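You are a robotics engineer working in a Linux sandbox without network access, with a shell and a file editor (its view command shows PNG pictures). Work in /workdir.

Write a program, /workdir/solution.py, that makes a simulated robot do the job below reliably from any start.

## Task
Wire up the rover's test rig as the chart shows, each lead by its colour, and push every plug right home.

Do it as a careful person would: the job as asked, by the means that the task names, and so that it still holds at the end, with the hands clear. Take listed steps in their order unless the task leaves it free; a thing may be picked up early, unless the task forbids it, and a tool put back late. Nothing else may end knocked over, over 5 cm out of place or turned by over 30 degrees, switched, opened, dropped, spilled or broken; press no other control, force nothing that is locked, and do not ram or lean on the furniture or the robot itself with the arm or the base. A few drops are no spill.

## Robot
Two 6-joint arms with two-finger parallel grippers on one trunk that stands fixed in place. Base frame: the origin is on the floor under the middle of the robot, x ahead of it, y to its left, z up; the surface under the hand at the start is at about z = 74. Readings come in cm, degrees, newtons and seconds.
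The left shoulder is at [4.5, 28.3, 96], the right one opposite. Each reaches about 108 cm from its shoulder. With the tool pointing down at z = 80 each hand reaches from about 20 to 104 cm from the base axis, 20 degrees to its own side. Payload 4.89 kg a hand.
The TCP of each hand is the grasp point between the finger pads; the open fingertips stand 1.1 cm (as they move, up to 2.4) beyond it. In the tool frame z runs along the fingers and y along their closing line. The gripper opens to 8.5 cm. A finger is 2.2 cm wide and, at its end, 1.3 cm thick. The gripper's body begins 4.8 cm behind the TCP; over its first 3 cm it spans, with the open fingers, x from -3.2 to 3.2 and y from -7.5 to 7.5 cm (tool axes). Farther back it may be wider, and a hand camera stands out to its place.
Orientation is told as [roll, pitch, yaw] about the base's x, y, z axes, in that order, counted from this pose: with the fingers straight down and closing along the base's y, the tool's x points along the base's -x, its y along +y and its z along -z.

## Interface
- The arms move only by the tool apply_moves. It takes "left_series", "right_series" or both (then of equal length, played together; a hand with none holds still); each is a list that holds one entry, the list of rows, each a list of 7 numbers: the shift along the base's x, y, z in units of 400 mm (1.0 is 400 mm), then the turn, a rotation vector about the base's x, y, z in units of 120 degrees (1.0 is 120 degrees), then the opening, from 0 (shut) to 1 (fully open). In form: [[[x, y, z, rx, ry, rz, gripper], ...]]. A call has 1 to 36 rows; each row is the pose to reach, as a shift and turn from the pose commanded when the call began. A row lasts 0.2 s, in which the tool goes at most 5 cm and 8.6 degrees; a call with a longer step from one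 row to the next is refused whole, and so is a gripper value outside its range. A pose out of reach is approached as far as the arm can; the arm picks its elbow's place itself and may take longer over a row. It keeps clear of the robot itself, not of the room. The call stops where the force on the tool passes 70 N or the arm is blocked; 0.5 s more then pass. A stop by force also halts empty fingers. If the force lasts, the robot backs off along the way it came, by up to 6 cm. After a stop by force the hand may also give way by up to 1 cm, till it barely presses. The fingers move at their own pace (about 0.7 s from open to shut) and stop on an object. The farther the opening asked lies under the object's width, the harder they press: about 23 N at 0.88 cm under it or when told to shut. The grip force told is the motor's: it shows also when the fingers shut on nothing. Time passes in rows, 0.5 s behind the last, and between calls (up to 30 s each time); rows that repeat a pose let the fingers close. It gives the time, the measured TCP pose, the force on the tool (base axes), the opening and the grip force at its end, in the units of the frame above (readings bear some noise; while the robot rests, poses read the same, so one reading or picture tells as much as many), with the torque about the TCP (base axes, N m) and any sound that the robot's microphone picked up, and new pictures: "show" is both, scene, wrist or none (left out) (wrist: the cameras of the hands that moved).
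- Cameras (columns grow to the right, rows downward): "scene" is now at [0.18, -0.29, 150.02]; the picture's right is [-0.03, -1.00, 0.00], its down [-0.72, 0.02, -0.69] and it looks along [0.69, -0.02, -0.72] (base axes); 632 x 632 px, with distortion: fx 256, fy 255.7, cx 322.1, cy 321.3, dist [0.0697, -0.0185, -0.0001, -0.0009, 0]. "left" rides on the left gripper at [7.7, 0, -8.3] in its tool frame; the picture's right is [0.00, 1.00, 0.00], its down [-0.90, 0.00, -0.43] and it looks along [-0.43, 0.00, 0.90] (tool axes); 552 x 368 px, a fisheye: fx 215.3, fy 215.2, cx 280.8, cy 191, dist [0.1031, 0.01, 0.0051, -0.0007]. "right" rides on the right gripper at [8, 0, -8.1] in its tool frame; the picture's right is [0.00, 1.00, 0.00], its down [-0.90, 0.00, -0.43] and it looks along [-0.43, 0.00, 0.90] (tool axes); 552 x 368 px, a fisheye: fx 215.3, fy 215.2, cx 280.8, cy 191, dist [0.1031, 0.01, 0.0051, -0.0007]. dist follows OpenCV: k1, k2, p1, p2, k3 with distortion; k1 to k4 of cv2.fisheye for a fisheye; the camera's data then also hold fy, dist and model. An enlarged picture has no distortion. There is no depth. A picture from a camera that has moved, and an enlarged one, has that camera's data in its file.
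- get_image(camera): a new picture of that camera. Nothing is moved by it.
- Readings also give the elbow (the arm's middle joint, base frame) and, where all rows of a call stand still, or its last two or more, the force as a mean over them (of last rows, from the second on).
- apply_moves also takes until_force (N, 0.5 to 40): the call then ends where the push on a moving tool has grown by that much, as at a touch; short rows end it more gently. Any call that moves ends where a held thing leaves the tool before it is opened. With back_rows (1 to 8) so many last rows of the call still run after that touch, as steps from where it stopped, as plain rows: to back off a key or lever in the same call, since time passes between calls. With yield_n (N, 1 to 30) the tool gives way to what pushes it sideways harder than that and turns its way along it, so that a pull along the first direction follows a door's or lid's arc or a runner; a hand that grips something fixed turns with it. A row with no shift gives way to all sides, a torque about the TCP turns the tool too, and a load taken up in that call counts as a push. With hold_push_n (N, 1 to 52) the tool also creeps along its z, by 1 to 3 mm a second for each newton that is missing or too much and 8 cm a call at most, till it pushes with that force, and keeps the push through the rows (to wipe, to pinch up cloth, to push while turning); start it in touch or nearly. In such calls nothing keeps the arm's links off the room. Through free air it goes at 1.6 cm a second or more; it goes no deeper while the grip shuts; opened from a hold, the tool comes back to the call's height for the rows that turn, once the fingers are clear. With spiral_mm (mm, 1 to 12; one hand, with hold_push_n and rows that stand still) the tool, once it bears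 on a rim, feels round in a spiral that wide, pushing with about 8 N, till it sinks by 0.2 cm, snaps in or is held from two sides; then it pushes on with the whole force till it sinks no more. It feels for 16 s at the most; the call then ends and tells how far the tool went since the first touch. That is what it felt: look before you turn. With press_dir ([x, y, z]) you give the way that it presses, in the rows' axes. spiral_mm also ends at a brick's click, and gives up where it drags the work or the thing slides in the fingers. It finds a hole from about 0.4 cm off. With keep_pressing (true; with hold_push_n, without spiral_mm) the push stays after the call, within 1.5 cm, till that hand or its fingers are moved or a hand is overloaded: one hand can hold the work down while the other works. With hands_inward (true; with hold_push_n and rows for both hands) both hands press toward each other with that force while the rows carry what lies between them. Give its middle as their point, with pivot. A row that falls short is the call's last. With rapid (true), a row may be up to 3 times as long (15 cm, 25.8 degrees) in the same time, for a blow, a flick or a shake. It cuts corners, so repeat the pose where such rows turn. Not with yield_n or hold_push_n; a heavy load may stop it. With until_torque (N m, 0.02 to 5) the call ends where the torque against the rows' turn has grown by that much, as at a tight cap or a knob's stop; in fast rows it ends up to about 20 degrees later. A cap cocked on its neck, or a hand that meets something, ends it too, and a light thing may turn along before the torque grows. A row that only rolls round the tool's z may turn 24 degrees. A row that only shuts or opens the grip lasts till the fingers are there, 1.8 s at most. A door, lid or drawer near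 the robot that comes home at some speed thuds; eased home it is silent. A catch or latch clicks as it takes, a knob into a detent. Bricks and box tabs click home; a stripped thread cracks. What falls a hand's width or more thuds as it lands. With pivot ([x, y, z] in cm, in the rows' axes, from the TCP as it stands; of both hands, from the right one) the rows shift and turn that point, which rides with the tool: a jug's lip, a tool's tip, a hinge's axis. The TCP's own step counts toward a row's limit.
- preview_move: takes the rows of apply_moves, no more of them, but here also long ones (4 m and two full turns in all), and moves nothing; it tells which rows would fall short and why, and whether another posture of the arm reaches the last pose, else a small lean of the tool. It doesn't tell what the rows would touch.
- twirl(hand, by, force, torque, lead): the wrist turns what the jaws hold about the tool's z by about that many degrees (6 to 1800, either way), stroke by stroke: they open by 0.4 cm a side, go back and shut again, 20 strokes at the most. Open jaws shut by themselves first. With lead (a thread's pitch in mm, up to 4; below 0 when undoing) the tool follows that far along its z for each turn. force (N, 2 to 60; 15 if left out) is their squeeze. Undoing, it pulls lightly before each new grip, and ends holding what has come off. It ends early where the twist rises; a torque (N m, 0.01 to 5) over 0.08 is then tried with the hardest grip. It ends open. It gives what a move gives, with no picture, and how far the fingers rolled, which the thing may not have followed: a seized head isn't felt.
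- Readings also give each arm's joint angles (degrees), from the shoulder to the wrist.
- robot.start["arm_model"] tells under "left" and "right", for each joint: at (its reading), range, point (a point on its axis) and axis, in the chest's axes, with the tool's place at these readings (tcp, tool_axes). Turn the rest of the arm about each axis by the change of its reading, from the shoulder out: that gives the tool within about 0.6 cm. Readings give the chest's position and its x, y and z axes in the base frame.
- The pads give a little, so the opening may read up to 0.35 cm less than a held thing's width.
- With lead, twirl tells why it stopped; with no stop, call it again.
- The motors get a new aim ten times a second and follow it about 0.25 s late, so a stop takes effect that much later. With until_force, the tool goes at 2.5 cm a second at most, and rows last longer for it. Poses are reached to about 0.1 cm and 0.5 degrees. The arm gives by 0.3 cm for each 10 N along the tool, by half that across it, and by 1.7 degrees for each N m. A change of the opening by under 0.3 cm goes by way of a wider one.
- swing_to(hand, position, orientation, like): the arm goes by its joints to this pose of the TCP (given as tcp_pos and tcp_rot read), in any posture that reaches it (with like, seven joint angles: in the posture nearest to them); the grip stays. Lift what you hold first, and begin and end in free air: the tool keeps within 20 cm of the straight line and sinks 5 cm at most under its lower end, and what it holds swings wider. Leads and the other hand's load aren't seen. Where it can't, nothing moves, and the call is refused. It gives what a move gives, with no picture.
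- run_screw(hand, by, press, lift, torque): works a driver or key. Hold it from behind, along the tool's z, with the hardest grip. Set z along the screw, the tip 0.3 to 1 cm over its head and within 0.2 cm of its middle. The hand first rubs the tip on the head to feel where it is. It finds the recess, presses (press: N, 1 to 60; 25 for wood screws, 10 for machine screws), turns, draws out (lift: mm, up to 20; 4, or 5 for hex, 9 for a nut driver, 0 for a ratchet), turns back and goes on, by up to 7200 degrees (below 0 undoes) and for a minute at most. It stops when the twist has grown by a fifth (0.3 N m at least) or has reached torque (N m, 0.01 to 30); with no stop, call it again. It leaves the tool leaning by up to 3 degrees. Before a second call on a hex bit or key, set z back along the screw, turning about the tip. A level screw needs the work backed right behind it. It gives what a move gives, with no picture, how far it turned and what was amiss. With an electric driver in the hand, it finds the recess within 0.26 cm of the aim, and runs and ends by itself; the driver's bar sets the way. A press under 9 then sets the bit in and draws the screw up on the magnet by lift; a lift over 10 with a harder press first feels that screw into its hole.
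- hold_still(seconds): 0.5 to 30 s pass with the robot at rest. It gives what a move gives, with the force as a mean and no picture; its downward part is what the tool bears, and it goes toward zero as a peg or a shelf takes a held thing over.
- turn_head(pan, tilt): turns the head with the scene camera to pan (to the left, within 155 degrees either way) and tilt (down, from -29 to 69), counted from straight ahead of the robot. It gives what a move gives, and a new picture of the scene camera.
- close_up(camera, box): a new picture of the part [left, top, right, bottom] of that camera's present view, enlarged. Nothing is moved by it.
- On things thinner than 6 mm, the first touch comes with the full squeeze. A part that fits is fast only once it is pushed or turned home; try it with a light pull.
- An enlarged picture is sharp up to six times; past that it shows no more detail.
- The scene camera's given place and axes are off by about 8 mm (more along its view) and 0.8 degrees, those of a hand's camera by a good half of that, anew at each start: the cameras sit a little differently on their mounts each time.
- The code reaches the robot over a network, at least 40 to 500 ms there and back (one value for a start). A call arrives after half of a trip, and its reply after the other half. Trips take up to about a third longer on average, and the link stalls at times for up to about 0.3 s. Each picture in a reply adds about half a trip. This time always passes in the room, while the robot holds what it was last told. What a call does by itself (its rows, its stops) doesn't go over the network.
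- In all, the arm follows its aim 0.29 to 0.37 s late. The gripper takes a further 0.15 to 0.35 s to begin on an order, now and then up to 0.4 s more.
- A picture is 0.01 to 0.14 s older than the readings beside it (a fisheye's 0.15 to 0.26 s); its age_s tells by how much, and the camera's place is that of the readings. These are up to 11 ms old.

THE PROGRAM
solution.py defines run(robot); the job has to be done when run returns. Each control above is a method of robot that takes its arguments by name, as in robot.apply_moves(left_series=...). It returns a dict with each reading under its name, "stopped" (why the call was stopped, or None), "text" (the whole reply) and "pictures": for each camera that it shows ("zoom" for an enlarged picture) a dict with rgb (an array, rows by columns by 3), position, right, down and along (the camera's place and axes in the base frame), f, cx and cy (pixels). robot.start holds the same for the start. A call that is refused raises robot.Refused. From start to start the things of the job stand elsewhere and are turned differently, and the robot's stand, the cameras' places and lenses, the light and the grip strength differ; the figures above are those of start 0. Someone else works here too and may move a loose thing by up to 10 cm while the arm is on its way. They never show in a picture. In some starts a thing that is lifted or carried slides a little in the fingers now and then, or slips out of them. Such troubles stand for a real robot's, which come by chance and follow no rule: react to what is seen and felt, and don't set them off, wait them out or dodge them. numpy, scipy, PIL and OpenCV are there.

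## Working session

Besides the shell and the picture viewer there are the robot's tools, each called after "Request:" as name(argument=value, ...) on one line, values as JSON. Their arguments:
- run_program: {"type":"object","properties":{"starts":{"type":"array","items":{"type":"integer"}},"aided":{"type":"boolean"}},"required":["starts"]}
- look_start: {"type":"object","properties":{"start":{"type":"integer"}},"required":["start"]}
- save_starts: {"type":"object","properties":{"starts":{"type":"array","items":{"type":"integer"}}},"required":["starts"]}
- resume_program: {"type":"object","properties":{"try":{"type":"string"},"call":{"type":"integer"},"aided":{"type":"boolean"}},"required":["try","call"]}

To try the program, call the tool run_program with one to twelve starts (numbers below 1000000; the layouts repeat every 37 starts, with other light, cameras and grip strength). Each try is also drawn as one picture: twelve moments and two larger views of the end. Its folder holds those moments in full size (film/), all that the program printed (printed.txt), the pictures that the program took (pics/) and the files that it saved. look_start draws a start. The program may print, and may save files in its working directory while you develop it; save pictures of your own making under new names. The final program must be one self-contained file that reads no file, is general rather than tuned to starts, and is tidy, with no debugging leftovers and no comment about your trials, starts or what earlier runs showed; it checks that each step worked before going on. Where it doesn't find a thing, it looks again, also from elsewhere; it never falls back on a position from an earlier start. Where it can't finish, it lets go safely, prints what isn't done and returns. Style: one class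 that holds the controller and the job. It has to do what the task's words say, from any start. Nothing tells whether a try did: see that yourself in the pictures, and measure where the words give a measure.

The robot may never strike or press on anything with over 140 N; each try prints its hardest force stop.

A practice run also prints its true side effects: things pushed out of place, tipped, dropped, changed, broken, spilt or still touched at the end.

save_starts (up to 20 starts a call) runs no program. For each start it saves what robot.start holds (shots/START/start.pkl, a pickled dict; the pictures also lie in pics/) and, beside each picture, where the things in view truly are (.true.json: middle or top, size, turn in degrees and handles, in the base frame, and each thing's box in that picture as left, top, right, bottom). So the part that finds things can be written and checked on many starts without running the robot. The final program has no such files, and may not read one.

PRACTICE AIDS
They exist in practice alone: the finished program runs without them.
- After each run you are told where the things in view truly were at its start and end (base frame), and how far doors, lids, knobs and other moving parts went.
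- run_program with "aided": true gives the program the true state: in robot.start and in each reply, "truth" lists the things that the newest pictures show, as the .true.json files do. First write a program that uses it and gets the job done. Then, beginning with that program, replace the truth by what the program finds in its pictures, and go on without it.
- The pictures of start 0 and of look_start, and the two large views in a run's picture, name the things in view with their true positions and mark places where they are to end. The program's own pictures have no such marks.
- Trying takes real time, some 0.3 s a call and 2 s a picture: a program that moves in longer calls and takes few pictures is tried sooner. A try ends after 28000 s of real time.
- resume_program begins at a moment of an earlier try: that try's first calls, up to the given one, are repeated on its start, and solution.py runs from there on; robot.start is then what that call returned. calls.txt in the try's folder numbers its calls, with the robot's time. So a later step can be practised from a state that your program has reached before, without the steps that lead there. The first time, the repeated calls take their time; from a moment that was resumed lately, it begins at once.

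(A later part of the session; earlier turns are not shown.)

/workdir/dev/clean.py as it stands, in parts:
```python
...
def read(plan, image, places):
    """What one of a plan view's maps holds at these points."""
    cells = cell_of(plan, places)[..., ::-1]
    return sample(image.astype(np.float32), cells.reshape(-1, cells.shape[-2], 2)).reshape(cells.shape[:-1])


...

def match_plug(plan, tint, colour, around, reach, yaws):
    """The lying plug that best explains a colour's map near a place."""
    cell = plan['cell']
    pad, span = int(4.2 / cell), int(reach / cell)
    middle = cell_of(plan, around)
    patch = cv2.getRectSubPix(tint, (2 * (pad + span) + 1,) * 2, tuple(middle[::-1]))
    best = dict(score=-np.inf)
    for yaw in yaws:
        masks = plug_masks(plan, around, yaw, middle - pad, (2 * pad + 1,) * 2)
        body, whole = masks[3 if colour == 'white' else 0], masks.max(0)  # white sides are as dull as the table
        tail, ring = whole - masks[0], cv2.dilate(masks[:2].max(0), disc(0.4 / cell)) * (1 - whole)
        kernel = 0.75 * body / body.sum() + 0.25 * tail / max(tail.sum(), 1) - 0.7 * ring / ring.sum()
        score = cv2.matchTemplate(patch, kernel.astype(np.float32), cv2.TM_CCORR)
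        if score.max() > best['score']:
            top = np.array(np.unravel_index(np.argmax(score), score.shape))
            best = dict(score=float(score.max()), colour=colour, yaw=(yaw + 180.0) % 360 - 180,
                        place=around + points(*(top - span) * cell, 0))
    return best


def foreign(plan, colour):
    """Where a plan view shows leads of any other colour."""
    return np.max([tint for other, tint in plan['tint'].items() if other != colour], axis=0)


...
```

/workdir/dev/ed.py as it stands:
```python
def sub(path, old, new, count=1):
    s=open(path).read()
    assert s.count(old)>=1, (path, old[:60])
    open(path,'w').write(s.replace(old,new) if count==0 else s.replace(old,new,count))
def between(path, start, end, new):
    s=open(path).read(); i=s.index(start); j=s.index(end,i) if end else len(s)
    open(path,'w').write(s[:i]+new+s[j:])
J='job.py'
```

```bash
cd /workdir/dev; sed -n 930,1210p clean.py
```

```text
                self.move(hand, self.pose(hand)[0] + 3.5 * UP, goal, step=0.4, until_force=8)
                self.drop_cable(hand)

    def pull(self, hand, socket, yaw, length):
        """Pull a pinched cable that lies at this yaw backward, and aside to where its plug has room."""
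        place, solids = self.plugs[socket]['place'], self.solids(socket)
        homeward = np.sign(SOCKETS[socket] - place[1])
        aside = max(np.arange(-4, 4.1, 0.5) * homeward,
                    key=lambda by: min(slack(place + by * LEFT, 0, OPEN, solids), 1) - 0.1 * abs(by) + 0.03 * by * homeward)
        here, axes = self.pose(hand)
        swing = -np.clip(yaw / 2, -25, 25)
        start, back = here + UP + aside * LEFT, -length * turn(yaw=np.clip(yaw, -90, 90) + swing)[:, 0]
        self.move(hand, here + UP, start + 0.4 * back, start + back, axes=turn(yaw=swing) @ axes, step=0.4, until_force=4)

    def brush(self, hand, lean, socket, plan):
        """Come down beside the cables that run over a plug, and push them aside with the backs of the opening fingers."""
        plug, height = self.plugs[socket], 2 * BODY[2] + 0.17
        middle, yaw, _ = self.best_grip(socket)
        entry = plug['place'] + turn(yaw=plug['yaw']) @ way_in(plan, plug, self.solids(socket))
        self.move(hand, gap=0)
        if not self.lower(hand, entry, tool_axes(yaw, lean), height, 0):
            return False
        self.move(hand, tips_at(middle, tool_axes(yaw, lean), height), gap=0, step=0.15, until_force=4)
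        self.move(hand, gap=OPEN)
        self.refine(hand, plug, self.look_at_grip(hand), [0.5, 0.4, 0, 0, 0, 8])
        middle, yaw, _ = self.best_grip(socket)
        self.settle(hand, tips_at(middle, tool_axes(yaw, lean), height), tool_axes(yaw, lean))
        return True

    def plough(self, hand, lean, socket):
        """Come down open in line with a plug and go along it, pushing off the loose plugs that lie close beside it."""
        plug = self.plugs[socket]
        axes = tool_axes(facing(plug['yaw']), lean)
        if not self.lower(hand, self.way_along(socket), axes, 0.48, OPEN):
            return False
        for name in self.loose():
            if name != socket and distance(self.plugs[name], plug) < 6:
                del self.plugs[name]
        for _ in range(4):
            aim = plug['place']
            self.move(hand, tips_at(aim, axes, 0.48), step=0.2, until_force=4)
            self.refine(hand, plug, self.look_at_grip(hand), [1.2, 0.3, 0, 0, 0, 8])
            if np.linalg.norm(plug['place'] - aim) < 0.35:
                break
        return True

    def grasp(self, hand, lean, socket):
        """Take a loose plug by its body, and give how it sits in the fingers. If that fails, free it for later."""
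        plan, seen = self.hover(hand, lean, socket)
        plug, hemmed = self.plugs[socket], self.hemmed_in(socket)
        self.misses[socket] += 1
        if not seen or (hemmed and self.way_along(socket) is None) or self.misses[socket] > 2:
            if seen or self.misses[socket] > 1:
                self.misses[socket] = 0
                self.tow(hand, lean, socket)
            return None
        tangled = hemmed or np.max(list(cables_at(plan, plug).values())) > 0.3
        if tangled and not (self.plough(hand, lean, socket) if hemmed else self.brush(hand, lean, socket, plan)):
            return None
        middle, yaw, _ = self.best_grip(socket)
        if not self.pinch(hand, middle, tool_axes(yaw, lean), 0.48 if tangled else 0.14):
            return None
        place, axes = self.pose(hand)
        held = ((plug['place'] - place) @ axes * [1, 0, 1], tool_axes(0, lean).T)
        if 1.05 < self.gap(hand) <= 1.55:
            self.topple(hand, lean, socket)
            return None
        if self.holds(hand) and facing(plug['yaw']) == plug['yaw']:
            view = self.look_at_grip(hand)
            held = self.refit(hand, plug['colour'], held, view)
            if tangled:
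                plan = plan_view(view, plug['place'][:2] - 6, plug['place'][:2] + 6, 0.06)
                held = held if max(lengths[0] for lengths in cables_at(plan, plug).values()) < 0.8 else None
        if not held or not self.holds(hand):
            self.let_go(hand)
            return None
        if tangled:
            back = place + 0.3 * UP - 2.5 * turn(yaw=plug['yaw'])[:, 0]
            self.move(hand, place + 0.3 * UP, back, step=0.4, until_force=3)
        self.misses[socket] = 0
        return held

    def draw_back(self, socket):
        """Tow a loose plug away from the rig."""
        self.drawn[socket] += 1
        hand, lean = self.choose_hand((self.plugs[socket]['place'], facing(self.plugs[socket]['yaw']))) or (None, 0)
        if hand and self.hover(hand, lean, socket)[1]:
            self.tow(hand, lean, socket)

    def fetch(self, socket):
        """Take a loose plug to its socket, or to a better place if it can't go there at once. Tell if it is home."""
        lying = (self.plugs[socket]['place'], facing(self.plugs[socket]['yaw']))
        direct = self.choose_hand(lying, (seat(socket), 0))
        hand, lean = direct or self.choose_hand(lying) or (None, 0)
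        if self.failures[socket] % 4 == 3:
            lean = 14  # a plug that its cable tips nose-up can only be brought level by a hand that leans
        held = hand and self.grasp(hand, lean, socket)
        if held:
            plug, axes = self.plugs[socket], self.pose(hand)[1]
            if abs(plug['yaw']) > 120 and PARTNER[socket] in self.seated:
                # Slack ahead of the plug would get in front of the sockets, so the lead is drawn out straight first.
                self.travel(hand, points(-38, SOCKETS[PARTNER[socket]], 6.7), axes, height=6.7, step=0.5, until_force=3)
            yaw = 0 if facing(plug['yaw']) == plug['yaw'] else np.copysign(55, plug['yaw'])
            if yaw or not direct or not self.insert(hand, socket, held):
                self.lay_down(hand, self.free_spot(socket, yaw, hand, lean), turn(yaw=yaw - plug['yaw']) @ axes)
        return socket in self.seated

    # Plugging in

    def refit(self, hand, colour, held, view):
        """How the plug sits in the fingers now, given how it sat before: its place and axes in the tool's frame."""
        place, axes = self.pose(hand)
        expected = (place + axes @ held[0], axes @ held[1])
        fit = fit_plug(view, colour, self.grey[hand], *expected, [0.2, 0.15, 0, 0, 0, 0])
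        slid = fit_plug(view, colour, self.grey[hand], *expected, [0.5, 0.12, 0.6, 0, 22, 0])
        if slid['fit'] > fit['fit'] + 0.08 or abs(fit['change'][0]) > 0.3:
            fit = slid
        return ((fit['place'] - place) @ axes, axes.T @ fit['axes']) if fit['fit'] > 0.45 else None

    def insert(self, hand, socket, held):
        """Carry the held plug to its socket and push it home. If that fails, the plug stays clear of the socket."""
        colour, target = LEAD[socket], mouth(socket)
        before = lambda gap: target - (BODY[0] + TIP[colour] + gap) * AHEAD - held[1].T @ held[0]
        if not self.travel(hand, before(1.6), held[1].T, height=6.7, step=0.5, until_force=6):
            return False
        for attempt in range(4):
            self.settle(hand, before(1.6), held[1].T)
            view = self.look_at_grip(hand)
            held = self.holds(hand) and self.refit(hand, colour, held, view)
            if not held or not -0.15 < held[1][2, 0] < 0.5:
                return False
            seen = find_socket(view, socket, 0.45)
            if seen is not None:
                target = mouth(socket) + (seen - mouth(socket)) * [0, 1, 0.5]
            gap = 0.4 if attempt else 0.3
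            self.move(hand, before(gap), axes=held[1].T, step=0.5, until_force=8)
            if not self.settle(hand, before(gap), held[1].T):
                return False
            self.heard = ''
            if attempt:
                ahead = turn(yaw=self.rig[3]) @ AHEAD
                self.move(hand, rest=2, hold_push_n=17, spiral_mm=5, press_dir=ahead.tolist())
            else:
                self.move(hand, before(-TIP[colour] - 0.5), step=0.15, until_force=16)
            place, axes = self.pose(hand)
            depth = (place + axes @ (held[0] + held[1][:, 0] * (BODY[0] + TIP[colour])))[0]
            if ('snap' in self.heard or depth > 0.55) and self.press_home(hand):
                self.let_go(hand)
                self.seated.add(socket)
                self.failures = {name: min(count, 9) * (name != socket) for name, count in self.failures.items()}
                return True
            self.shift(hand, -1.8 * AHEAD, step=0.3)
            self.move(hand, before(1.6), axes=held[1].T, step=0.5)
        return False

    def press(self, hand, push):
        """Push the held plug against its stop with this force, and take the load off it again."""
        self.shift(hand, 1.5 * AHEAD, step=0.1, until_force=max(4, push + min(self.force(hand)[0], 0)))
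        for _ in range(2):
            if np.linalg.norm(self.force(hand)) > 2.5:
                self.shift(hand, self.force(hand) * [0.015, 0.015, 0.025], rest=1)

    def press_home(self, hand):
        """Press the held plug harder till it snaps in, and once more after that. Tell if it snapped."""
        for push in (20, 26, 32):
            snapped = 'snap' in self.heard
            self.press(hand, push)
            if snapped:
                break
        return 'snap' in self.heard

    def inspect(self, socket):
        """Look at the plug in a socket. Gives its pose and how that differs from home, or None if it has come out."""
        hand, _ = self.choose_hand((seat(socket), 0))
        self.take_hand(hand)
        self.travel(hand, seat(socket) + [-2.5, 0, 6.5], tool_axes(0, 28), height=11, gap=OPEN, step=4.5, rest=2)
        view = self.look(hand, seat(socket) + points([2.5, -6, 0, 0], [0, 0, 3.5, -3.5], 0))
        fit = fit_plug(view, LEAD[socket], self.grey[hand], seat(socket), np.eye(3),
                       [0.4, 0.12, 0.05, 0, 6, 5], pivot=BODY[0])
        return fit if fit['fit'] > 0.4 else None

    def is_home(self, socket, tolerance):
        fit = self.inspect(socket)
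        if not fit:
            self.seated.discard(socket)
        return fit and fit['change'][0] > -tolerance and (abs(fit['change'][4:]) < [6.3, 2.5]).all()

    def push_again(self, socket, anew):
        """Push the plug in a socket against its stop. If it had come loose, or if so asked, plug it in anew."""
        fit = self.inspect(socket)
        hand, lean = self.choose_hand((seat(socket), 0))
        if fit and self.pinch(hand, (fit['place'] + seat(socket)) / 2, tool_axes(0, lean), fit['place'][2] - 0.5):
            before = self.pose(hand)[0]
            self.press(hand, 22)
            place, axes = self.pose(hand)
            if not anew and (place - before)[0] < 0.25:
                self.let_go(hand)
            elif self.pull_out(hand, socket) and not self.insert(hand, socket, ((seat(socket) - place) @ axes, axes.T)):
                self.lay_down(hand, self.free_spot(socket, 0, hand, lean), tool_axes(0, lean))

    def pull_out(self, hand, socket):
        """Draw the held plug out of its socket and tell if it came. If it doesn't, leave it there pushed home."""
        if self.shift(hand, -3 * AHEAD, step=0.2, until_force=30):
            self.seated.discard(socket)
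            return True
        self.press(hand, 24)
        self.let_go(hand)
        return False

    def unplug(self, socket):
        """Take a plug out of its socket again and lay it down."""
        hand, lean = self.choose_hand((seat(socket), 0))
        self.take_hand(hand)
        self.travel(hand, seat(socket) + 7 * UP, tool_axes(0, lean), gap=OPEN, step=4.5, rest=2)
        if self.pinch(hand, seat(socket), tool_axes(0, lean), SOCKET_Z - 0.5) and self.pull_out(hand, socket):
            self.lay_down(hand, self.free_spot(socket, 0, hand, lean), tool_axes(0, lean))

    def in_the_way(self, socket):
        """Another plug that has to make way because this socket's plug can't be got past it, or None."""
        hemmed = self.hemmed_in(socket)
        if self.failures[socket] % 6 < (3 if hemmed else 5):
            return None
        away = {name: distance(plug, self.plugs[socket]) for name, plug in self.plugs.items() if name != socket}
        near = [name for name in away if away[name] < (7 if name in self.seated else 4 * hemmed)]
        return min(near, key=away.get, default=None)

    # The job

    def secure(self):
        """Push every plug once more, as work beside it may have eased it out, and look at each. Tell if none came out."""
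        doubtful = plugged = [socket for socket in SOCKETS if socket in self.seated]
        for anew in (False, True, True):
            for socket in doubtful:
                self.push_again(socket, anew)
            doubtful = [socket for socket in plugged if socket in self.seated
                        and not self.is_home(socket, 0.28 if anew and socket in doubtful else 0.19)]
            if not doubtful or not self.seated.issuperset(plugged):
                return self.seated.issuperset(plugged)
        self.seated.difference_update(doubtful)
        return True

    def wire(self):
        for _ in range(70):
            self.survey()
            socket = self.next_socket()
            if self.strayed():
                self.reel_in(self.strayed())
            elif socket is None:
                if self.secure():
                    return
            elif self.endangered(socket):
                self.draw_back(self.endangered(socket))
            elif self.in_the_way(socket):
                other = self.in_the_way(socket)
                (self.unplug if other in self.seated else self.fetch)(other)
                self.failures[socket] += 1
            elif not self.fetch(socket):
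                self.failures[socket] += 1

    def do_job(self):
        try:
            self.take_hand(None)
            if self.find_rig():
                self.wire()
            else:
                print('The rig was not found.')
        except self.robot.Refused as refusal:
            print('A move was refused:', refusal)
        for hand in SIDE:
            if self.grip[hand] == 0:
                self.shift(hand, (2.6 - self.pose(hand)[0][2]) * UP, step=0.4, until_force=3)
                self.let_go(hand)
            self.park(hand)
        missing = [f'{LEAD[socket]} lead in {socket}' for socket in SOCKETS if socket not in self.seated]
        print('Not done: ' + ', '.join(missing) if missing else 'All ten plugs are home.')


def run(robot):
    Wiring(robot).do_job()
```

```bash
cd /workdir/dev; python3 - <<'EOF'
exec(open('ed.py').read())
s=open('see.py').read()
a=s.index('def match_plug'); b=s.index('def foreign')
blk=s[a:b].replace('around','near')
s=s[:a]+blk+s[b:]
s=s.rstrip('\n')+'\n\n\n'
open('see.py','w').write(s)
j=open('job.py').read().lstrip('\n')
open('job.py','w').write(j)
h=open('head.py').read()
if not h.startswith('"""'):
    h='"""Wires up the rover\'s test rig: finds the rig and the plugs with the cameras and pushes each plug home."""\n'+h
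open('head.py','w').write(h)
EOF
sed -i 's/^CALIB *= *True/CALIB = False/' dbg.py; grep -n "CALIB\|STRESS\|RESEAT\|THROW\|MIX" dbg.py | head -20
./mk.sh clean; python3 -m pycodestyle --max-line-length=125 clean.py 2>&1 | head -20; head -12 ../solution.py; grep -n -B4 "^class Wiring" ../solution.py; tail -5 ../solution.py; wc ../solution.py
```

```text
56:        if CALIB:
60:        if not CALIB: Wiring.wire(s)
63:        if camera=='scene' or not r or CALIB: s.log('sight',camera,r,len(s.sightings[-1][2]) if r else 0,s.rig,s.mount)
71:        if THROW and PARTNER[k] in s.seated and k not in s.thrown and len(s.thrown)<1 and len(s.seated)>=2*(int(s.robot.start['right_tcp_pos'][0]*100)%5):
76:            s.log('THROWN'); return False
78:    def harm(s,a,b): return Wiring.harm(s,b,a) if STRESS else Wiring.harm(s,a,b)
80:        s.log('PUSH_AGAIN',k,anew); Wiring.push_again(s,k,anew or (RESEAT and k not in s.done)); s.done=s.done+(k,); s.log('  push_again ->',k in s.seated)
86:    def endangered(s,k): return None if STRESS else Wiring.endangered(s,k)
118:STRESS=False
119:CALIB = False
120:RESEAT=False
121:THROW=False
122:MIX=False
124:    global STRESS,THROW
125:    if MIX: STRESS=int(robot.start['left_tcp_pos'][0]*100)%2==0; THROW=not STRESS
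126:    if any(t['name']=='blue plug' and abs(t['centre'][0]-65.7)+abs(t['centre'][1]-15)<.3 for t in robot.start.get('truth') or []): THROW=STRESS=False
127:    print('stress',STRESS,'throw',THROW)
python3.13: No module named pycodestyle
"""Wires up the rover's test rig: finds the rig and the plugs with the cameras and pushes each plug home."""
from itertools import combinations, permutations

import cv2
import numpy as np
from scipy.ndimage import percentile_filter
from scipy.optimize import least_squares
from scipy.spatial.transform import Rotation

# Lengths are in cm, angles in degrees, forces in N. The work is planned in the rig's frame: its origin lies on the
# table under the controller's middle socket, x points into the rig's face, y to the left and z up.
TABLE_Z = 74.0
448-    clear = np.maximum(local[:, 0] - 1.8, local[:, 1] - 2.0)
449-    return np.max(0.5 - 0.5 * np.tanh(clear / np.interp(back, [6, 10, 16], [0.6, 1.2, 3])))
450-
451-
452:class Wiring:
        print('Not done: ' + ', '.join(missing) if missing else 'All ten plugs are home.')


def run(robot):
    Wiring(robot).do_job()
 1210  8099 65358 ../solution.py
```

Request:
run_program(starts=[20,21,22,23,24,25,26,27,28,29,30,31], aided=false)

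```text
start 20: the program ran to its end; ended at 1027 s after 504 calls; force stops 0; side effects: none; picture: runs/031_start20/film.png
truly, at the start (base frame, cm): white lead middle [56.3, 17.4, 74.3]; white plug middle [68.9, 19.3, 74.6], turned -94.0 degrees; white plug middle [68.6, 13.7, 74.6], turned -94.0 degrees; blue lead middle [59.8, 29.7, 74.3]; blue plug middle [72.5, 31.3, 74.6], turned -95.0 degrees; blue plug middle [72.0, 25.8, 74.6], turned -95.0 degrees; yellow lead middle [59.7, -14.8, 74.4]; yellow plug middle [68.6, -5.5, 74.6], turned -59.0 degrees; yellow plug middle [71.8, -10.2, 74.6], turned -56.0 degrees; green lead middle [55.0, 3.0, 74.3]; green plug middle [67.6, 6.0, 74.6], turned -89.0 degrees; green plug middle [67.7, 0.4, 74.6], turned -89.0 degrees; red lead middle [52.5, -16.1, 74.4]; red plug middle [65.6, -16.7, 74.6], turned -100.0 degrees; red plug middle [63.6, -21.6, 74.7], turned -103.0 degrees
truly, at the end (base frame, cm): white lead middle [66.2, 19.8, 75.3]; white plug middle [77.9, 29.0, 76.8], turned -90.0 degrees; white plug middle [77.9, 14.1, 76.8], turned -90.0 degrees; blue lead middle [65.8, 16.7, 75.4]; blue plug middle [77.9, 21.0, 76.8], turned -90.0 degrees; blue plug middle [77.9, 10.3, 76.8], turned -90.0 degrees; yellow lead middle [66.2, -2.5, 75.4]; yellow plug middle [78.1, 6.5, 76.8], turned -90.0 degrees; yellow plug middle [78.2, -8.0, 76.8], turned -90.0 degrees; green lead middle [66.4, -5.5, 75.5]; green plug middle [78.1, 2.7, 76.8], turned -90.0 degrees; green plug middle [78.1, -16.0, 76.8], turned -90.0 degrees; red lead middle [67.0, -12.7, 75.3]; red plug middle [78.0, -1.1, 76.8], turned -90.0 degrees; red plug middle [78.0, -24.0, 76.8], turned -90.0 degrees
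All ten plugs are home.

start 21: the program ran to its end; ended at 896 s after 446 calls; force stops 0; side effects: none; picture: runs/031_start21/film.png
truly, at the start (base frame, cm): white lead middle [61.9, -2.5, 74.3]; white plug middle [73.1, 3.4, 74.6], turned -75.0 degrees; white plug middle [74.6, -2.0, 74.6], turned -75.0 degrees; blue lead middle [58.9, 10.3, 74.3]; blue plug middle [71.0, 14.4, 74.6], turned -84.0 degrees; blue plug middle [71.6, 8.8, 74.6], turned -84.0 degrees; yellow lead middle [59.4, -25.4, 74.4]; yellow plug middle [70.2, -17.9, 74.6], turned -70.0 degrees; yellow plug middle [72.5, -24.7, 74.6], turned -73.0 degrees; green lead middle [65.6, -18.8, 74.3]; green plug middle [77.6, -14.1, 74.6], turned -80.0 degrees; green plug middle [78.5, -19.7, 74.6], turned -80.0 degrees; red lead middle [56.5, -40.1, 74.3]; red plug middle [67.5, -33.6, 74.6], turned -72.0 degrees; red plug middle [69.2, -38.9, 74.6], turned -72.0 degrees
truly, at the end (base frame, cm): white lead middle [71.2, 4.7, 75.4]; white plug middle [82.9, 14.0, 76.8], turned -90.0 degrees; white plug middle [82.9, -0.9, 76.8], turned -90.0 degrees; blue lead middle [70.8, 1.7, 75.4]; blue plug middle [82.9, 6.0, 76.8], turned -90.0 degrees; blue plug middle [82.9, -4.6, 76.8], turned -90.0 degrees; yellow lead middle [71.0, -15.3, 75.3]; yellow plug middle [83.1, -8.5, 76.8], turned -90.0 degrees; yellow plug middle [83.2, -22.9, 76.8], turned -90.0 degrees; green lead middle [71.3, -21.7, 75.3]; green plug middle [83.2, -12.2, 76.8], turned -90.0 degrees; green plug middle [83.2, -31.0, 76.8], turned -90.0 degrees; red lead middle [71.9, -27.6, 75.4]; red plug middle [83.0, -16.1, 76.8], turned -90.0 degrees; red plug middle [83.0, -39.0, 76.8], turned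 -90.0 degrees
All ten plugs are home.

start 22: the program ran to its end; ended at 939 s after 452 calls; force stops 0; side effects: none; picture: runs/031_start22/film.png
truly, at the start (base frame, cm): white lead middle [60.4, 20.6, 75.9]; white plug middle [72.5, 20.5, 74.9], turned -148.0 degrees; white plug middle [72.3, 16.4, 74.9], turned -7.0 degrees; blue lead middle [57.2, 30.3, 74.3]; blue plug middle [69.7, 32.8, 74.6], turned -91.0 degrees; blue plug middle [69.6, 27.2, 74.6], turned -91.0 degrees; yellow lead middle [62.0, -1.4, 74.3]; yellow plug middle [73.8, -6.7, 74.6], turned -127.0 degrees; yellow plug middle [70.5, -11.2, 74.6], turned -127.0 degrees; green lead middle [61.5, 12.4, 74.3]; green plug middle [74.1, 8.8, 74.6], turned -114.0 degrees; green plug middle [71.1, 4.1, 74.6], turned -118.0 degrees; red lead middle [62.8, -29.5, 74.3]; red plug middle [74.0, -23.5, 74.6], turned -75.0 degrees; red plug middle [75.5, -28.9, 74.6], turned -75.0 degrees
truly, at the end (base frame, cm): white lead middle [66.0, 21.0, 75.3]; white plug middle [77.9, 29.0, 76.8], turned -90.0 degrees; white plug middle [77.9, 14.1, 76.8], turned -90.0 degrees; blue lead middle [65.7, 15.9, 75.4]; blue plug middle [77.9, 21.0, 76.8], turned -90.0 degrees; blue plug middle [77.9, 10.3, 76.8], turned -90.0 degrees; yellow lead middle [66.1, -1.7, 75.3]; yellow plug middle [78.1, 6.5, 76.8], turned -90.0 degrees; yellow plug middle [78.1, -8.0, 76.8], turned -90.0 degrees; green lead middle [66.5, -5.2, 75.4]; green plug middle [78.1, 2.7, 76.8], turned -90.0 degrees; green plug middle [78.1, -16.0, 76.8], turned -90.0 degrees; red lead middle [66.8, -12.5, 75.4]; red plug middle [78.0, -1.1, 76.8], turned -90.0 degrees; red plug middle [78.0, -24.0, 76.8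], turned -90.0 degrees
All ten plugs are home.

start 23: the program ran to its end; ended at 1205 s after 497 calls; force stops 0; side effects: none; picture: runs/031_start23/film.png
truly, at the start (base frame, cm): white lead middle [53.5, 22.2, 74.3]; white plug middle [66.0, 24.4, 74.6], turned -93.0 degrees; white plug middle [65.8, 18.8, 74.6], turned -93.0 degrees; blue lead middle [54.3, 33.3, 74.3]; blue plug middle [65.5, 39.3, 74.6], turned -75.0 degrees; blue plug middle [67.0, 33.9, 74.6], turned -75.0 degrees; yellow lead middle [58.3, 1.6, 74.3]; yellow plug middle [71.0, -0.6, 74.6], turned -112.0 degrees; yellow plug middle [68.9, -5.8, 74.6], turned -113.0 degrees; green lead middle [52.7, 10.3, 74.3]; green plug middle [65.6, 10.7, 74.6], turned -93.0 degrees; green plug middle [64.7, 5.8, 74.6], turned -100.0 degrees; red lead middle [48.6, -20.7, 74.3]; red plug middle [60.1, -15.1, 74.6], turned -77.0 degrees; red plug middle [61.4, -20.6, 74.6], turned -77.0 degrees
truly, at the end (base frame, cm): white lead middle [61.1, 25.0, 75.3]; white plug middle [72.9, 34.0, 76.8], turned -90.0 degrees; white plug middle [72.9, 19.1, 76.8], turned -90.0 degrees; blue lead middle [60.9, 22.1, 75.5]; blue plug middle [72.9, 26.0, 76.8], turned -90.0 degrees; blue plug middle [72.9, 15.3, 76.8], turned -90.0 degrees; yellow lead middle [61.5, 2.0, 75.2]; yellow plug middle [73.1, 11.5, 76.8], turned -90.0 degrees; yellow plug middle [73.1, -3.0, 76.8], turned -90.0 degrees; green lead middle [61.4, -1.1, 75.3]; green plug middle [73.1, 7.7, 76.8], turned -90.0 degrees; green plug middle [73.1, -11.0, 76.8], turned -90.0 degrees; red lead middle [61.9, -7.5, 75.4]; red plug middle [73.0, 3.9, 76.8], turned -90.0 degrees; red plug middle [73.0, -19.0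, 76.8], turned -90.0 degrees
All ten plugs are home.

start 24: the program ran to its end; ended at 865 s after 425 calls; force stops 0; side effects: none; picture: runs/031_start24/film.png
truly, at the start (base frame, cm): white lead middle [48.9, 10.1, 74.3]; white plug middle [61.2, 9.5, 74.6], turned -102.0 degrees; white plug middle [60.7, 4.6, 74.6], turned -105.0 degrees; blue lead middle [46.2, 14.4, 74.4]; blue plug middle [56.7, 21.9, 74.6], turned -67.0 degrees; blue plug middle [58.7, 16.7, 74.6], turned -66.0 degrees; yellow lead middle [55.0, -14.6, 74.3]; yellow plug middle [67.6, -12.1, 74.6], turned -92.0 degrees; yellow plug middle [67.5, -17.7, 74.6], turned -92.0 degrees; green lead middle [55.4, -6.0, 74.3]; green plug middle [67.5, -1.7, 74.6], turned -83.0 degrees; green plug middle [68.2, -7.2, 74.6], turned -83.0 degrees; red lead middle [47.5, -29.5, 74.3]; red plug middle [57.7, -21.8, 74.6], turned -66.0 degrees; red plug middle [60.0, -26.9, 74.6], turned -66.0 degrees; wiring chart middle [99.3, -2.3, 87.3], turned -89.0 degrees
truly, at the end (base frame, cm): white lead middle [61.0, 16.6, 75.2]; white plug middle [72.9, 24.0, 76.7], turned -90.0 degrees; white plug middle [72.9, 9.1, 76.8], turned -90.0 degrees; blue lead middle [60.7, 10.3, 75.4]; blue plug middle [72.9, 16.0, 76.8], turned -90.0 degrees; blue plug middle [72.9, 5.3, 76.8], turned -90.0 degrees; yellow lead middle [61.2, -6.8, 75.3]; yellow plug middle [73.1, 1.5, 76.8], turned -90.0 degrees; yellow plug middle [73.1, -13.0, 76.8], turned -90.0 degrees; green lead middle [61.5, -10.4, 75.4]; green plug middle [73.1, -2.3, 76.8], turned -90.0 degrees; green plug middle [73.1, -21.0, 76.8], turned -90.0 degrees; red lead middle [61.8, -17.6, 75.4]; red plug middle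 [73.0, -6.1, 76.8], turned -90.0 degrees; red plug middle [73.0, -29.0, 76.8], turned -90.0 degrees
All ten plugs are home.

start 25: the program ran to its end; ended at 891 s after 465 calls; force stops 0; side effects: none; picture: runs/031_start25/film.png
truly, at the start (base frame, cm): white lead middle [60.4, 15.2, 74.3]; white plug middle [73.1, 16.4, 74.6], turned -97.0 degrees; white plug middle [72.4, 10.8, 74.6], turned -97.0 degrees; blue lead middle [51.2, 22.4, 74.3]; blue plug middle [63.2, 26.6, 74.6], turned -83.0 degrees; blue plug middle [63.9, 21.0, 74.6], turned -83.0 degrees; yellow lead middle [54.0, -10.0, 74.4]; yellow plug middle [66.5, -6.8, 74.6], turned -88.0 degrees; yellow plug middle [66.7, -12.4, 74.6], turned -88.0 degrees; green lead middle [62.8, -6.2, 74.3]; green plug middle [75.3, -2.7, 74.6], turned -87.0 degrees; green plug middle [75.6, -8.3, 74.6], turned -87.0 degrees; red lead middle [58.9, -26.1, 74.3]; red plug middle [70.6, -21.1, 74.6], turned -80.0 degrees; red plug middle [71.6, -26.6, 74.6], turned -80.0 degrees
truly, at the end (base frame, cm): white lead middle [66.2, 19.8, 75.3]; white plug middle [77.9, 29.0, 76.8], turned -90.0 degrees; white plug middle [77.9, 14.1, 76.8], turned -90.0 degrees; blue lead middle [65.8, 16.7, 75.4]; blue plug middle [77.9, 21.1, 76.8], turned -90.0 degrees; blue plug middle [77.9, 10.4, 76.8], turned -90.0 degrees; yellow lead middle [66.0, -0.4, 75.2]; yellow plug middle [78.1, 6.6, 76.8], turned -90.0 degrees; yellow plug middle [78.2, -7.9, 76.8], turned -90.0 degrees; green lead middle [66.3, -6.8, 75.4]; green plug middle [78.1, 2.7, 76.8], turned -90.0 degrees; green plug middle [78.2, -16.0, 76.8], turned -90.0 degrees; red lead middle [66.9, -12.5, 75.4]; red plug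 middle [78.0, -1.1, 76.8], turned -90.0 degrees; red plug middle [78.0, -24.0, 76.8], turned -90.0 degrees
All ten plugs are home.

start 26: the program ran to its end; ended at 948 s after 488 calls; force stops 0; side effects: none; picture: runs/031_start26/film.png
truly, at the start (base frame, cm): white lead middle [57.9, 6.3, 74.3]; white plug middle [67.0, 15.2, 74.6], turned -58.0 degrees; white plug middle [70.0, 10.5, 74.7], turned -59.0 degrees; blue lead middle [61.2, 30.9, 74.3]; blue plug middle [73.4, 27.2, 74.6], turned -120.0 degrees; blue plug middle [70.7, 22.4, 74.6], turned -120.0 degrees; yellow lead middle [56.3, -9.3, 74.3]; yellow plug middle [68.6, -5.6, 74.6], turned -86.0 degrees; yellow plug middle [69.1, -11.2, 74.6], turned -86.0 degrees; green lead middle [58.3, 6.9, 74.5]; green plug middle [72.0, 4.5, 74.6], turned -102.0 degrees; green plug middle [67.3, -1.0, 74.7], turned -111.0 degrees; red lead middle [59.0, -26.4, 74.3]; red plug middle [70.3, -20.4, 74.6], turned -75.0 degrees; red plug middle [71.8, -25.8, 74.6], turned -75.0 degrees
truly, at the end (base frame, cm): white lead middle [66.1, 20.2, 75.3]; white plug middle [77.9, 29.0, 76.8], turned -90.0 degrees; white plug middle [78.0, 14.1, 76.8], turned -90.0 degrees; blue lead middle [65.9, 17.3, 75.4]; blue plug middle [77.9, 21.0, 76.7], turned -90.0 degrees; blue plug middle [77.9, 10.3, 76.8], turned -90.0 degrees; yellow lead middle [66.2, -1.7, 75.3]; yellow plug middle [78.1, 6.5, 76.8], turned -90.0 degrees; yellow plug middle [78.1, -8.0, 76.8], turned -90.0 degrees; green lead middle [66.5, -5.3, 75.4]; green plug middle [78.1, 2.7, 76.8], turned -90.0 degrees; green plug middle [78.1, -16.0, 76.8], turned -90.0 degrees; red lead middle [66.8, -12.4, 75.4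]; red plug middle [78.0, -1.1, 76.8], turned -90.0 degrees; red plug middle [78.0, -24.0, 76.8], turned -90.0 degrees
All ten plugs are home.

start 27: the program ran to its end; ended at 1064 s after 495 calls; force stops 0; side effects: none; picture: runs/031_start27/film.png
truly, at the start (base frame, cm): white lead middle [56.2, 4.1, 74.4]; white plug middle [68.6, 1.3, 74.6], turned -118.0 degrees; white plug middle [66.1, -4.0, 74.7], turned -114.0 degrees; blue lead middle [61.5, 3.4, 74.4]; blue plug middle [70.9, 11.8, 74.6], turned -64.0 degrees; blue plug middle [73.9, 6.9, 74.6], turned -60.0 degrees; yellow lead middle [55.8, -25.3, 74.3]; yellow plug middle [68.2, -21.6, 74.6], turned -86.0 degrees; yellow plug middle [68.6, -27.2, 74.6], turned -86.0 degrees; green lead middle [59.1, -10.5, 74.3]; green plug middle [72.0, -10.3, 74.6], turned -101.0 degrees; green plug middle [70.9, -15.8, 74.6], turned -101.0 degrees; red lead middle [50.2, -32.7, 74.2]; red plug middle [63.0, -33.1, 74.6], turned -104.0 degrees; red plug middle [61.6, -38.5, 74.6], turned -104.0 degrees
truly, at the end (base frame, cm): white lead middle [66.2, 4.6, 75.3]; white plug middle [77.9, 14.0, 76.7], turned -90.0 degrees; white plug middle [78.0, -0.8, 76.8], turned -90.0 degrees; blue lead middle [65.8, 1.6, 75.3]; blue plug middle [77.9, 6.0, 76.8], turned -90.0 degrees; blue plug middle [77.9, -4.7, 76.8], turned -90.0 degrees; yellow lead middle [66.1, -16.7, 75.3]; yellow plug middle [78.2, -8.5, 76.8], turned -90.0 degrees; yellow plug middle [78.1, -23.0, 76.7], turned -90.0 degrees; green lead middle [66.6, -19.8, 75.3]; green plug middle [78.2, -12.2, 76.8], turned -90.0 degrees; green plug middle [78.2, -30.9, 76.8], turned -90.0 degrees; red lead middle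 [66.9, -27.4, 75.4]; red plug middle [78.0, -16.1, 76.8], turned -90.0 degrees; red plug middle [78.0, -39.0, 76.8], turned -90.0 degrees
All ten plugs are home.

start 28: the program ran to its end; ended at 965 s after 424 calls; force stops 0; side effects: none; picture: runs/031_start28/film.png
truly, at the start (base frame, cm): white lead middle [62.2, 27.0, 74.3]; white plug middle [74.3, 22.9, 74.6], turned -122.0 degrees; white plug middle [71.3, 18.2, 74.6], turned -126.0 degrees; blue lead middle [57.1, 38.0, 74.3]; blue plug middle [70.0, 36.8, 74.6], turned -102.0 degrees; blue plug middle [68.5, 34.8, 74.6], turned -92.0 degrees; yellow lead middle [53.8, -6.7, 74.4]; yellow plug middle [66.9, -3.4, 74.6], turned -85.0 degrees; yellow plug middle [65.6, -6.3, 74.7], turned -73.0 degrees; green lead middle [60.5, 4.4, 74.3]; green plug middle [71.8, 10.8, 74.6], turned -73.0 degrees; green plug middle [73.4, 5.4, 74.6], turned -73.0 degrees; red lead middle [55.0, -11.6, 74.4]; red plug middle [67.3, -15.8, 74.6], turned -117.0 degrees; red plug middle [64.3, -19.6, 74.6], turned -118.0 degrees
truly, at the end (base frame, cm): white lead middle [66.0, 26.4, 75.3]; white plug middle [77.9, 34.0, 76.8], turned -90.0 degrees; white plug middle [77.9, 19.1, 76.8], turned -90.0 degrees; blue lead middle [65.7, 20.3, 75.4]; blue plug middle [77.9, 26.0, 76.8], turned -90.0 degrees; blue plug middle [77.9, 15.3, 76.8], turned -90.0 degrees; yellow lead middle [66.8, 3.4, 75.5]; yellow plug middle [78.1, 11.5, 76.8], turned -90.0 degrees; yellow plug middle [78.1, -3.0, 76.8], turned -90.0 degrees; green lead middle [66.4, -0.6, 75.3]; green plug middle [78.1, 7.7, 76.8], turned -90.0 degrees; green plug middle [78.1, -11.0, 76.8], turned -90.0 degrees; red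 lead middle [66.9, -6.3, 76.0]; red plug middle [78.0, 3.9, 76.8], turned -90.0 degrees; red plug middle [78.0, -19.0, 76.8], turned -90.0 degrees
All ten plugs are home.

start 29: the program ran to its end; ended at 894 s after 438 calls; force stops 0; side effects: none; picture: runs/031_start29/film.png
truly, at the start (base frame, cm): white lead middle [64.6, -1.8, 74.4]; white plug middle [76.6, 2.6, 74.6], turned -82.0 degrees; white plug middle [77.3, -3.0, 74.7], turned -82.0 degrees; blue lead middle [64.2, 10.4, 74.3]; blue plug middle [76.2, 14.8, 74.6], turned -83.0 degrees; blue plug middle [76.9, 9.2, 74.6], turned -83.0 degrees; yellow lead middle [67.8, -23.0, 74.3]; yellow plug middle [80.3, -19.8, 74.6], turned -88.0 degrees; yellow plug middle [80.5, -25.4, 74.6], turned -88.0 degrees; green lead middle [72.6, -6.5, 74.3]; green plug middle [85.3, -8.9, 74.6], turned -113.0 degrees; green plug middle [83.1, -14.0, 74.6], turned -113.0 degrees; red lead middle [66.5, -32.6, 74.3]; red plug middle [79.0, -35.0, 74.6], turned -113.0 degrees; red plug middle [76.8, -40.1, 74.6], turned -113.0 degrees
truly, at the end (base frame, cm): white lead middle [76.2, 4.7, 75.3]; white plug middle [88.0, 14.0, 76.8], turned -90.0 degrees; white plug middle [88.0, -0.9, 76.8], turned -90.0 degrees; blue lead middle [75.8, 1.7, 75.4]; blue plug middle [87.9, 6.0, 76.8], turned -90.0 degrees; blue plug middle [87.9, -4.7, 76.8], turned -90.0 degrees; yellow lead middle [76.1, -16.7, 75.3]; yellow plug middle [88.1, -8.5, 76.8], turned -90.0 degrees; yellow plug middle [88.1, -23.0, 76.8], turned -90.0 degrees; green lead middle [76.5, -20.2, 75.4]; green plug middle [88.1, -12.3, 76.8], turned -90.0 degrees; green plug middle [88.1, -31.0, 76.8], turned -90.0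 degrees; red lead middle [76.9, -27.5, 75.4]; red plug middle [88.0, -16.1, 76.8], turned -90.0 degrees; red plug middle [88.0, -39.0, 76.8], turned -90.0 degrees
All ten plugs are home.

start 30: the program ran to its end; ended at 921 s after 418 calls; force stops 0; side effects: none; picture: runs/031_start30/film.png
truly, at the start (base frame, cm): white lead middle [64.9, 3.5, 74.3]; white plug middle [77.5, 2.6, 74.6], turned -109.0 degrees; white plug middle [75.7, -2.7, 74.6], turned -109.0 degrees; blue lead middle [54.8, 4.3, 74.2]; blue plug middle [65.9, 10.6, 74.6], turned -73.0 degrees; blue plug middle [67.5, 5.2, 74.6], turned -73.0 degrees; yellow lead middle [65.8, -16.6, 74.4]; yellow plug middle [77.3, -22.1, 74.6], turned -122.0 degrees; yellow plug middle [74.2, -26.4, 74.6], turned -130.0 degrees; green lead middle [63.9, -11.1, 74.4]; green plug middle [77.0, -11.5, 74.6], turned -96.0 degrees; green plug middle [75.6, -15.5, 74.7], turned -96.0 degrees; red lead middle [57.8, -34.9, 74.3]; red plug middle [70.4, -33.0, 74.6], turned -94.0 degrees; red plug middle [70.0, -38.5, 74.6], turned -94.0 degrees
truly, at the end (base frame, cm): white lead middle [71.3, 4.7, 75.3]; white plug middle [82.9, 14.0, 76.8], turned -90.0 degrees; white plug middle [82.9, -0.9, 76.8], turned -90.0 degrees; blue lead middle [70.7, 1.2, 75.4]; blue plug middle [82.9, 6.0, 76.8], turned -90.0 degrees; blue plug middle [82.9, -4.6, 76.8], turned -90.0 degrees; yellow lead middle [71.0, -15.3, 75.3]; yellow plug middle [83.2, -8.5, 76.8], turned -90.0 degrees; yellow plug middle [83.1, -22.9, 76.8], turned -90.0 degrees; green lead middle [71.3, -21.8, 75.4]; green plug middle [83.1, -12.3, 76.8], turned -90.0 degrees; green plug middle [83.2, -31.0, 76.8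], turned -90.0 degrees; red lead middle [71.9, -27.5, 75.5]; red plug middle [83.0, -16.1, 76.8], turned -90.0 degrees; red plug middle [83.0, -39.0, 76.8], turned -90.0 degrees
All ten plugs are home.

start 31: the program ran to its end; ended at 1556 s after 683 calls; force stops 0; side effects: none; picture: runs/031_start31/film.png
truly, at the start (base frame, cm): white lead middle [66.7, 8.2, 74.4]; white plug middle [79.3, 10.0, 74.6], turned -93.0 degrees; white plug middle [78.8, 5.0, 74.6], turned -94.0 degrees; blue lead middle [70.1, 23.0, 74.3]; blue plug middle [82.7, 25.0, 74.6], turned -93.0 degrees; blue plug middle [82.3, 19.4, 74.6], turned -93.0 degrees; yellow lead middle [65.1, -10.6, 74.3]; yellow plug middle [77.8, -13.0, 74.6], turned -113.0 degrees; yellow plug middle [75.6, -18.1, 74.6], turned -113.0 degrees; green lead middle [67.2, 1.2, 74.4]; green plug middle [80.0, -0.4, 74.6], turned -109.0 degrees; green plug middle [78.1, -5.8, 74.6], turned -111.0 degrees; red lead middle [70.8, -34.4, 74.3]; red plug middle [81.5, -27.5, 74.6], turned -70.0 degrees; red plug middle [83.4, -32.7, 74.6], turned -70.0 degrees
truly, at the end (base frame, cm): white lead middle [82.5, 8.4, 75.8]; white plug middle [87.9, 24.0, 76.8], turned -90.0 degrees; white plug middle [88.5, 4.2, 74.8], turned 4.0 degrees; blue lead middle [75.7, 10.3, 75.3]; blue plug middle [88.0, 16.0, 76.8], turned -90.0 degrees; blue plug middle [87.9, 5.3, 76.8], turned -90.0 degrees; yellow lead middle [76.0, -5.8, 75.2]; yellow plug middle [88.1, 1.5, 76.8], turned -90.0 degrees; yellow plug middle [88.1, -13.0, 76.8], turned -90.0 degrees; green lead middle [77.7, -8.7, 75.2]; green plug middle [88.1, -2.3, 76.8], turned -91.0 degrees; green plug middle [88.1,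 -21.0, 76.8], turned -90.0 degrees; red lead middle [76.8, -17.5, 75.5]; red plug middle [88.0, -6.1, 76.8], turned -90.0 degrees; red plug middle [88.0, -29.0, 76.8], turned -90.0 degrees
Not done: white lead in GPS
```

View /workdir/runs/031_start31/film.png

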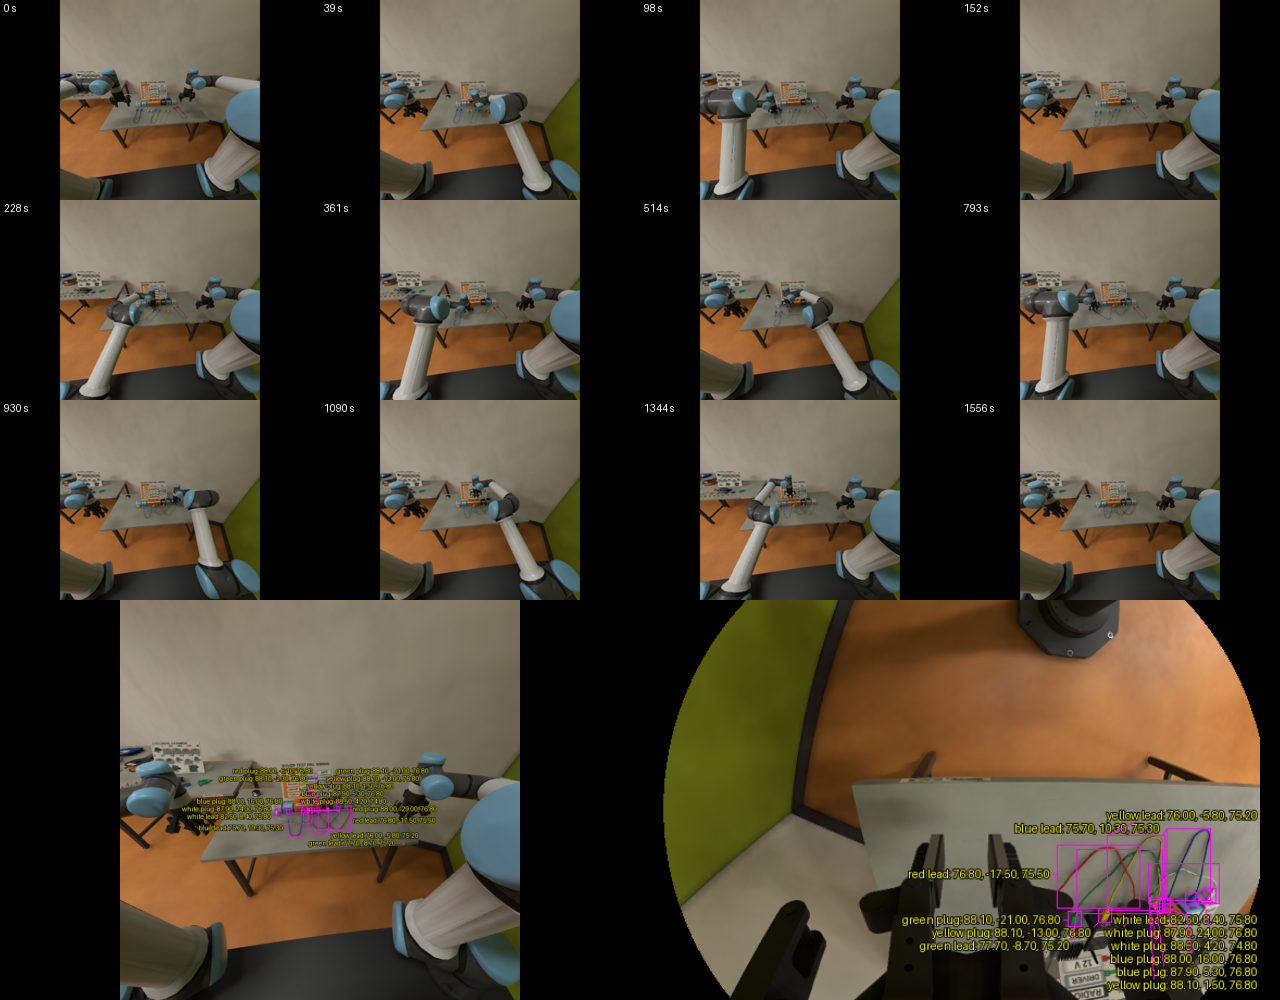

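```bash
cd /workdir/runs/031_start31; ls; ls pics | wc -l; ls pics | head -20; head -c 2500 calls.txt; cat ../../dev/story.py; cat ../../dev/tl.py
```

```text
calls.txt
film
film.png
pics
printed.txt
solution.py
250
000_left.json
000_left.png
000_right.json
000_right.png
000_scene.json
000_scene.png
003_scene.json
003_scene.png
005_left.json
005_left.png
008_zoom.json
008_zoom.png
011_zoom.json
011_zoom.png
013_zoom.json
013_zoom.png
016_zoom.json
016_zoom.png
018_zoom.json
018_zoom.png
1 1.9 s apply_moves
2 3.8 s apply_moves
3 4.1 s get_image
4 9.0 s apply_moves
5 9.3 s get_image
6 12.2 s apply_moves
7 12.5 s close_up
8 17.3 s apply_moves
9 17.6 s close_up
10 20.7 s apply_moves
11 20.9 s close_up
12 23.7 s apply_moves
13 24.0 s close_up
14 26.8 s apply_moves
15 27.1 s close_up
16 29.9 s apply_moves
17 30.3 s close_up
18 33.9 s apply_moves
19 39.1 s apply_moves
20 39.4 s close_up
21 44.5 s apply_moves
22 44.8 s close_up
23 48.2 s apply_moves
24 48.5 s close_up
25 51.6 s apply_moves
26 51.9 s close_up
27 55.0 s apply_moves
28 55.2 s close_up
29 58.3 s apply_moves
30 58.6 s close_up
31 62.5 s apply_moves
32 62.8 s close_up
33 68.9 s close_up
34 74.5 s apply_moves
35 74.8 s close_up
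36 77.7 s apply_moves
37 78.0 s close_up
38 85.1 s apply_moves
39 86.5 s apply_moves
40 87.8 s apply_moves
41 89.2 s apply_moves
42 91.8 s apply_moves
43 93.3 s apply_moves
44 97.7 s apply_moves
45 99.7 s apply_moves
46 101.5 s apply_moves
47 108.7 s apply_moves
48 111.2 s apply_moves
49 111.5 s close_up
50 117.0 s apply_moves
51 117.2 s close_up
52 120.0 s apply_moves
53 120.3 s close_up
54 127.3 s apply_moves
55 128.7 s apply_moves
56 130.1 s apply_moves
57 131.4 s apply_moves
58 133.8 s apply_moves
59 135.3 s apply_moves
60 139.5 s apply_moves
61 140.8 s apply_moves
62 142.6 s apply_moves
63 149.8 s apply_moves
64 152.3 s apply_moves
65 152.6 s close_up
66 158.0 s apply_moves
67 158.3 s close_up
68 162.3 s apply_moves
69 163.6 s apply_moves
70 165.0 s apply_moves
71 166.4 s apply_moves
72 168.9 s apply_moves
73 170.5 s apply_moves
74 170.8 s close_up
75 179.7 s apply_moves
76 182.2 s apply_moves
77 183.6 s apply_moves
78 185.0 s apply_moves
79 186.3 s apply_moves
80 186.6 s close_up
81 188.9 s apply_moves
82 190.3 s apply_moves
83 191.7 s apply_moves
84 193.0 s apply_moves
85 196.6 s apply_moves
86 199.1 s apply_moves
87 200.7 s apply_moves
88 207.5 s apply_moves
89 210.5 s apply_moves
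90 210.8 s close_up
91 215.9 s apply_moves
92 216.2 s close_up
93 221.1 s apply_moves
94 222.7 s apply_moves
95 224.2 s apply_moves
96 225.5 s apply_moves
97 228.1 s apply_moves
98 233.3 s apply_moves
99 233.6 s close_up
100 235.1 s apply_moves
101 236.7 s apply_moves
102 236.9 s close_up
103 240.3 s apply_moves
104 247.3 s apply_moves
105 248.6 s apply_moves
106 250.0 s apply_moves
107 251.3 s apply_moves
108 251.8 s close_up
109 254.1 s apply_moves
110 255.5 s apply_moves
111 256.8 s apply_moves
112 258.2 s apply_moves
113 261.4 s apply_moves
114 263.0 s apply_moves
115 264.6 exec(open('/workdir/dev/tl.py').read())
import glob
def ortho(v,low=(-27,-38),high=(4,30),cell=.14,z=.65):
    g=points(np.arange(low[0],high[0],cell)[:,None],np.arange(low[1],high[1],cell),z)
    return np.clip(sample(v['rgb'],project(v,g))[::-1,::-1]*1.4,0,255).astype(np.uint8)
if __name__=='__main__':
    F=sorted(glob.glob('/workdir/runs/%s/*_survey.pkl'%sys.argv[1]))+glob.glob('/workdir/runs/%s/*_run.pkl'%sys.argv[1])
    F=eval('F[%s]'%sys.argv[2]) if len(sys.argv)>2 else F
    sheet([ortho(lv(f)) for f in F],'/workdir/dev/o.png',cols=4,labels=[f.split('/')[-1][:3] for f in F])
import sys; sys.path.insert(0,'/workdir/dev')
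from lib import pk,lv,files,sheet
exec(open('/workdir/dev/head.py').read()); exec(open('/workdir/dev/see.py').read())
np.set_printoptions(precision=2,suppress=True,linewidth=200)
def old(f):
    v=lv(f); rig=v['rig']-[0,0,2.9,0]; w=from_rig(v,rig); R=turn(yaw=rig[3])
    w['plugs']=[]
    for t in v['truth'] or []:
        if t['name'].endswith(' plug'):
            c=t['name'].split()[0]; y=t['yaw']+90
            w['plugs'].append(dict(colour=c,yaw=y-rig[3],place=(np.array(t['centre'])+turn(yaw=y)[:,0]*(0.5-TIP[c]/2)-rig[:3])@R,t=t))
    w['tcp']={h:((p-rig[:3])@R,R.T@A) for h,(p,A) in v['tcp'].items()}
    return w
RGB={'white':(255,255,255),'blue':(60,110,255),'yellow':(255,230,0),'green':(0,220,60),'red':(255,40,40)}
def tintim(plan): return np.clip(sum(plan['tint'][c][...,None]*np.array(RGB[c]) for c in RGB),0,255).astype(np.uint8)
def drawplug(im,plan,p,col=(255,0,255),k=1):
    R=turn(yaw=p['yaw']); q=cell_of(plan,p['place']+np.array([[-1.5,-.9,.65],[1.5,-.9,.65],[2.3,0,.65],[1.5,.9,.65],[-1.5,.9,.65]])@R.T)
    cv2.polylines(im,[np.int32(np.round(((q[:,::-1]+.5)*k-.5)*16))],True,col,1,cv2.LINE_AA,4)
def drawfit(v,p,col=(255,0,255),gain=1.5):
    im=np.clip(v['rgb']*gain,0,255).astype(np.uint8); e=plug_edges(); A=p['axes']
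    core=p['place']+e[:,:3]@A.T; n=np.cross(e[:,3:6]@A.T,core-v['position']); n*=(np.sign((n*(e[:,6:9]@A.T)).sum(-1))/np.linalg.norm(n,axis=-1))[:,None]
    for q in project(v,core+n*e[:,9:]): cv2.circle(im,tuple(np.int32(q*16)),24,col,-1,cv2.LINE_AA,4)
    return im
```

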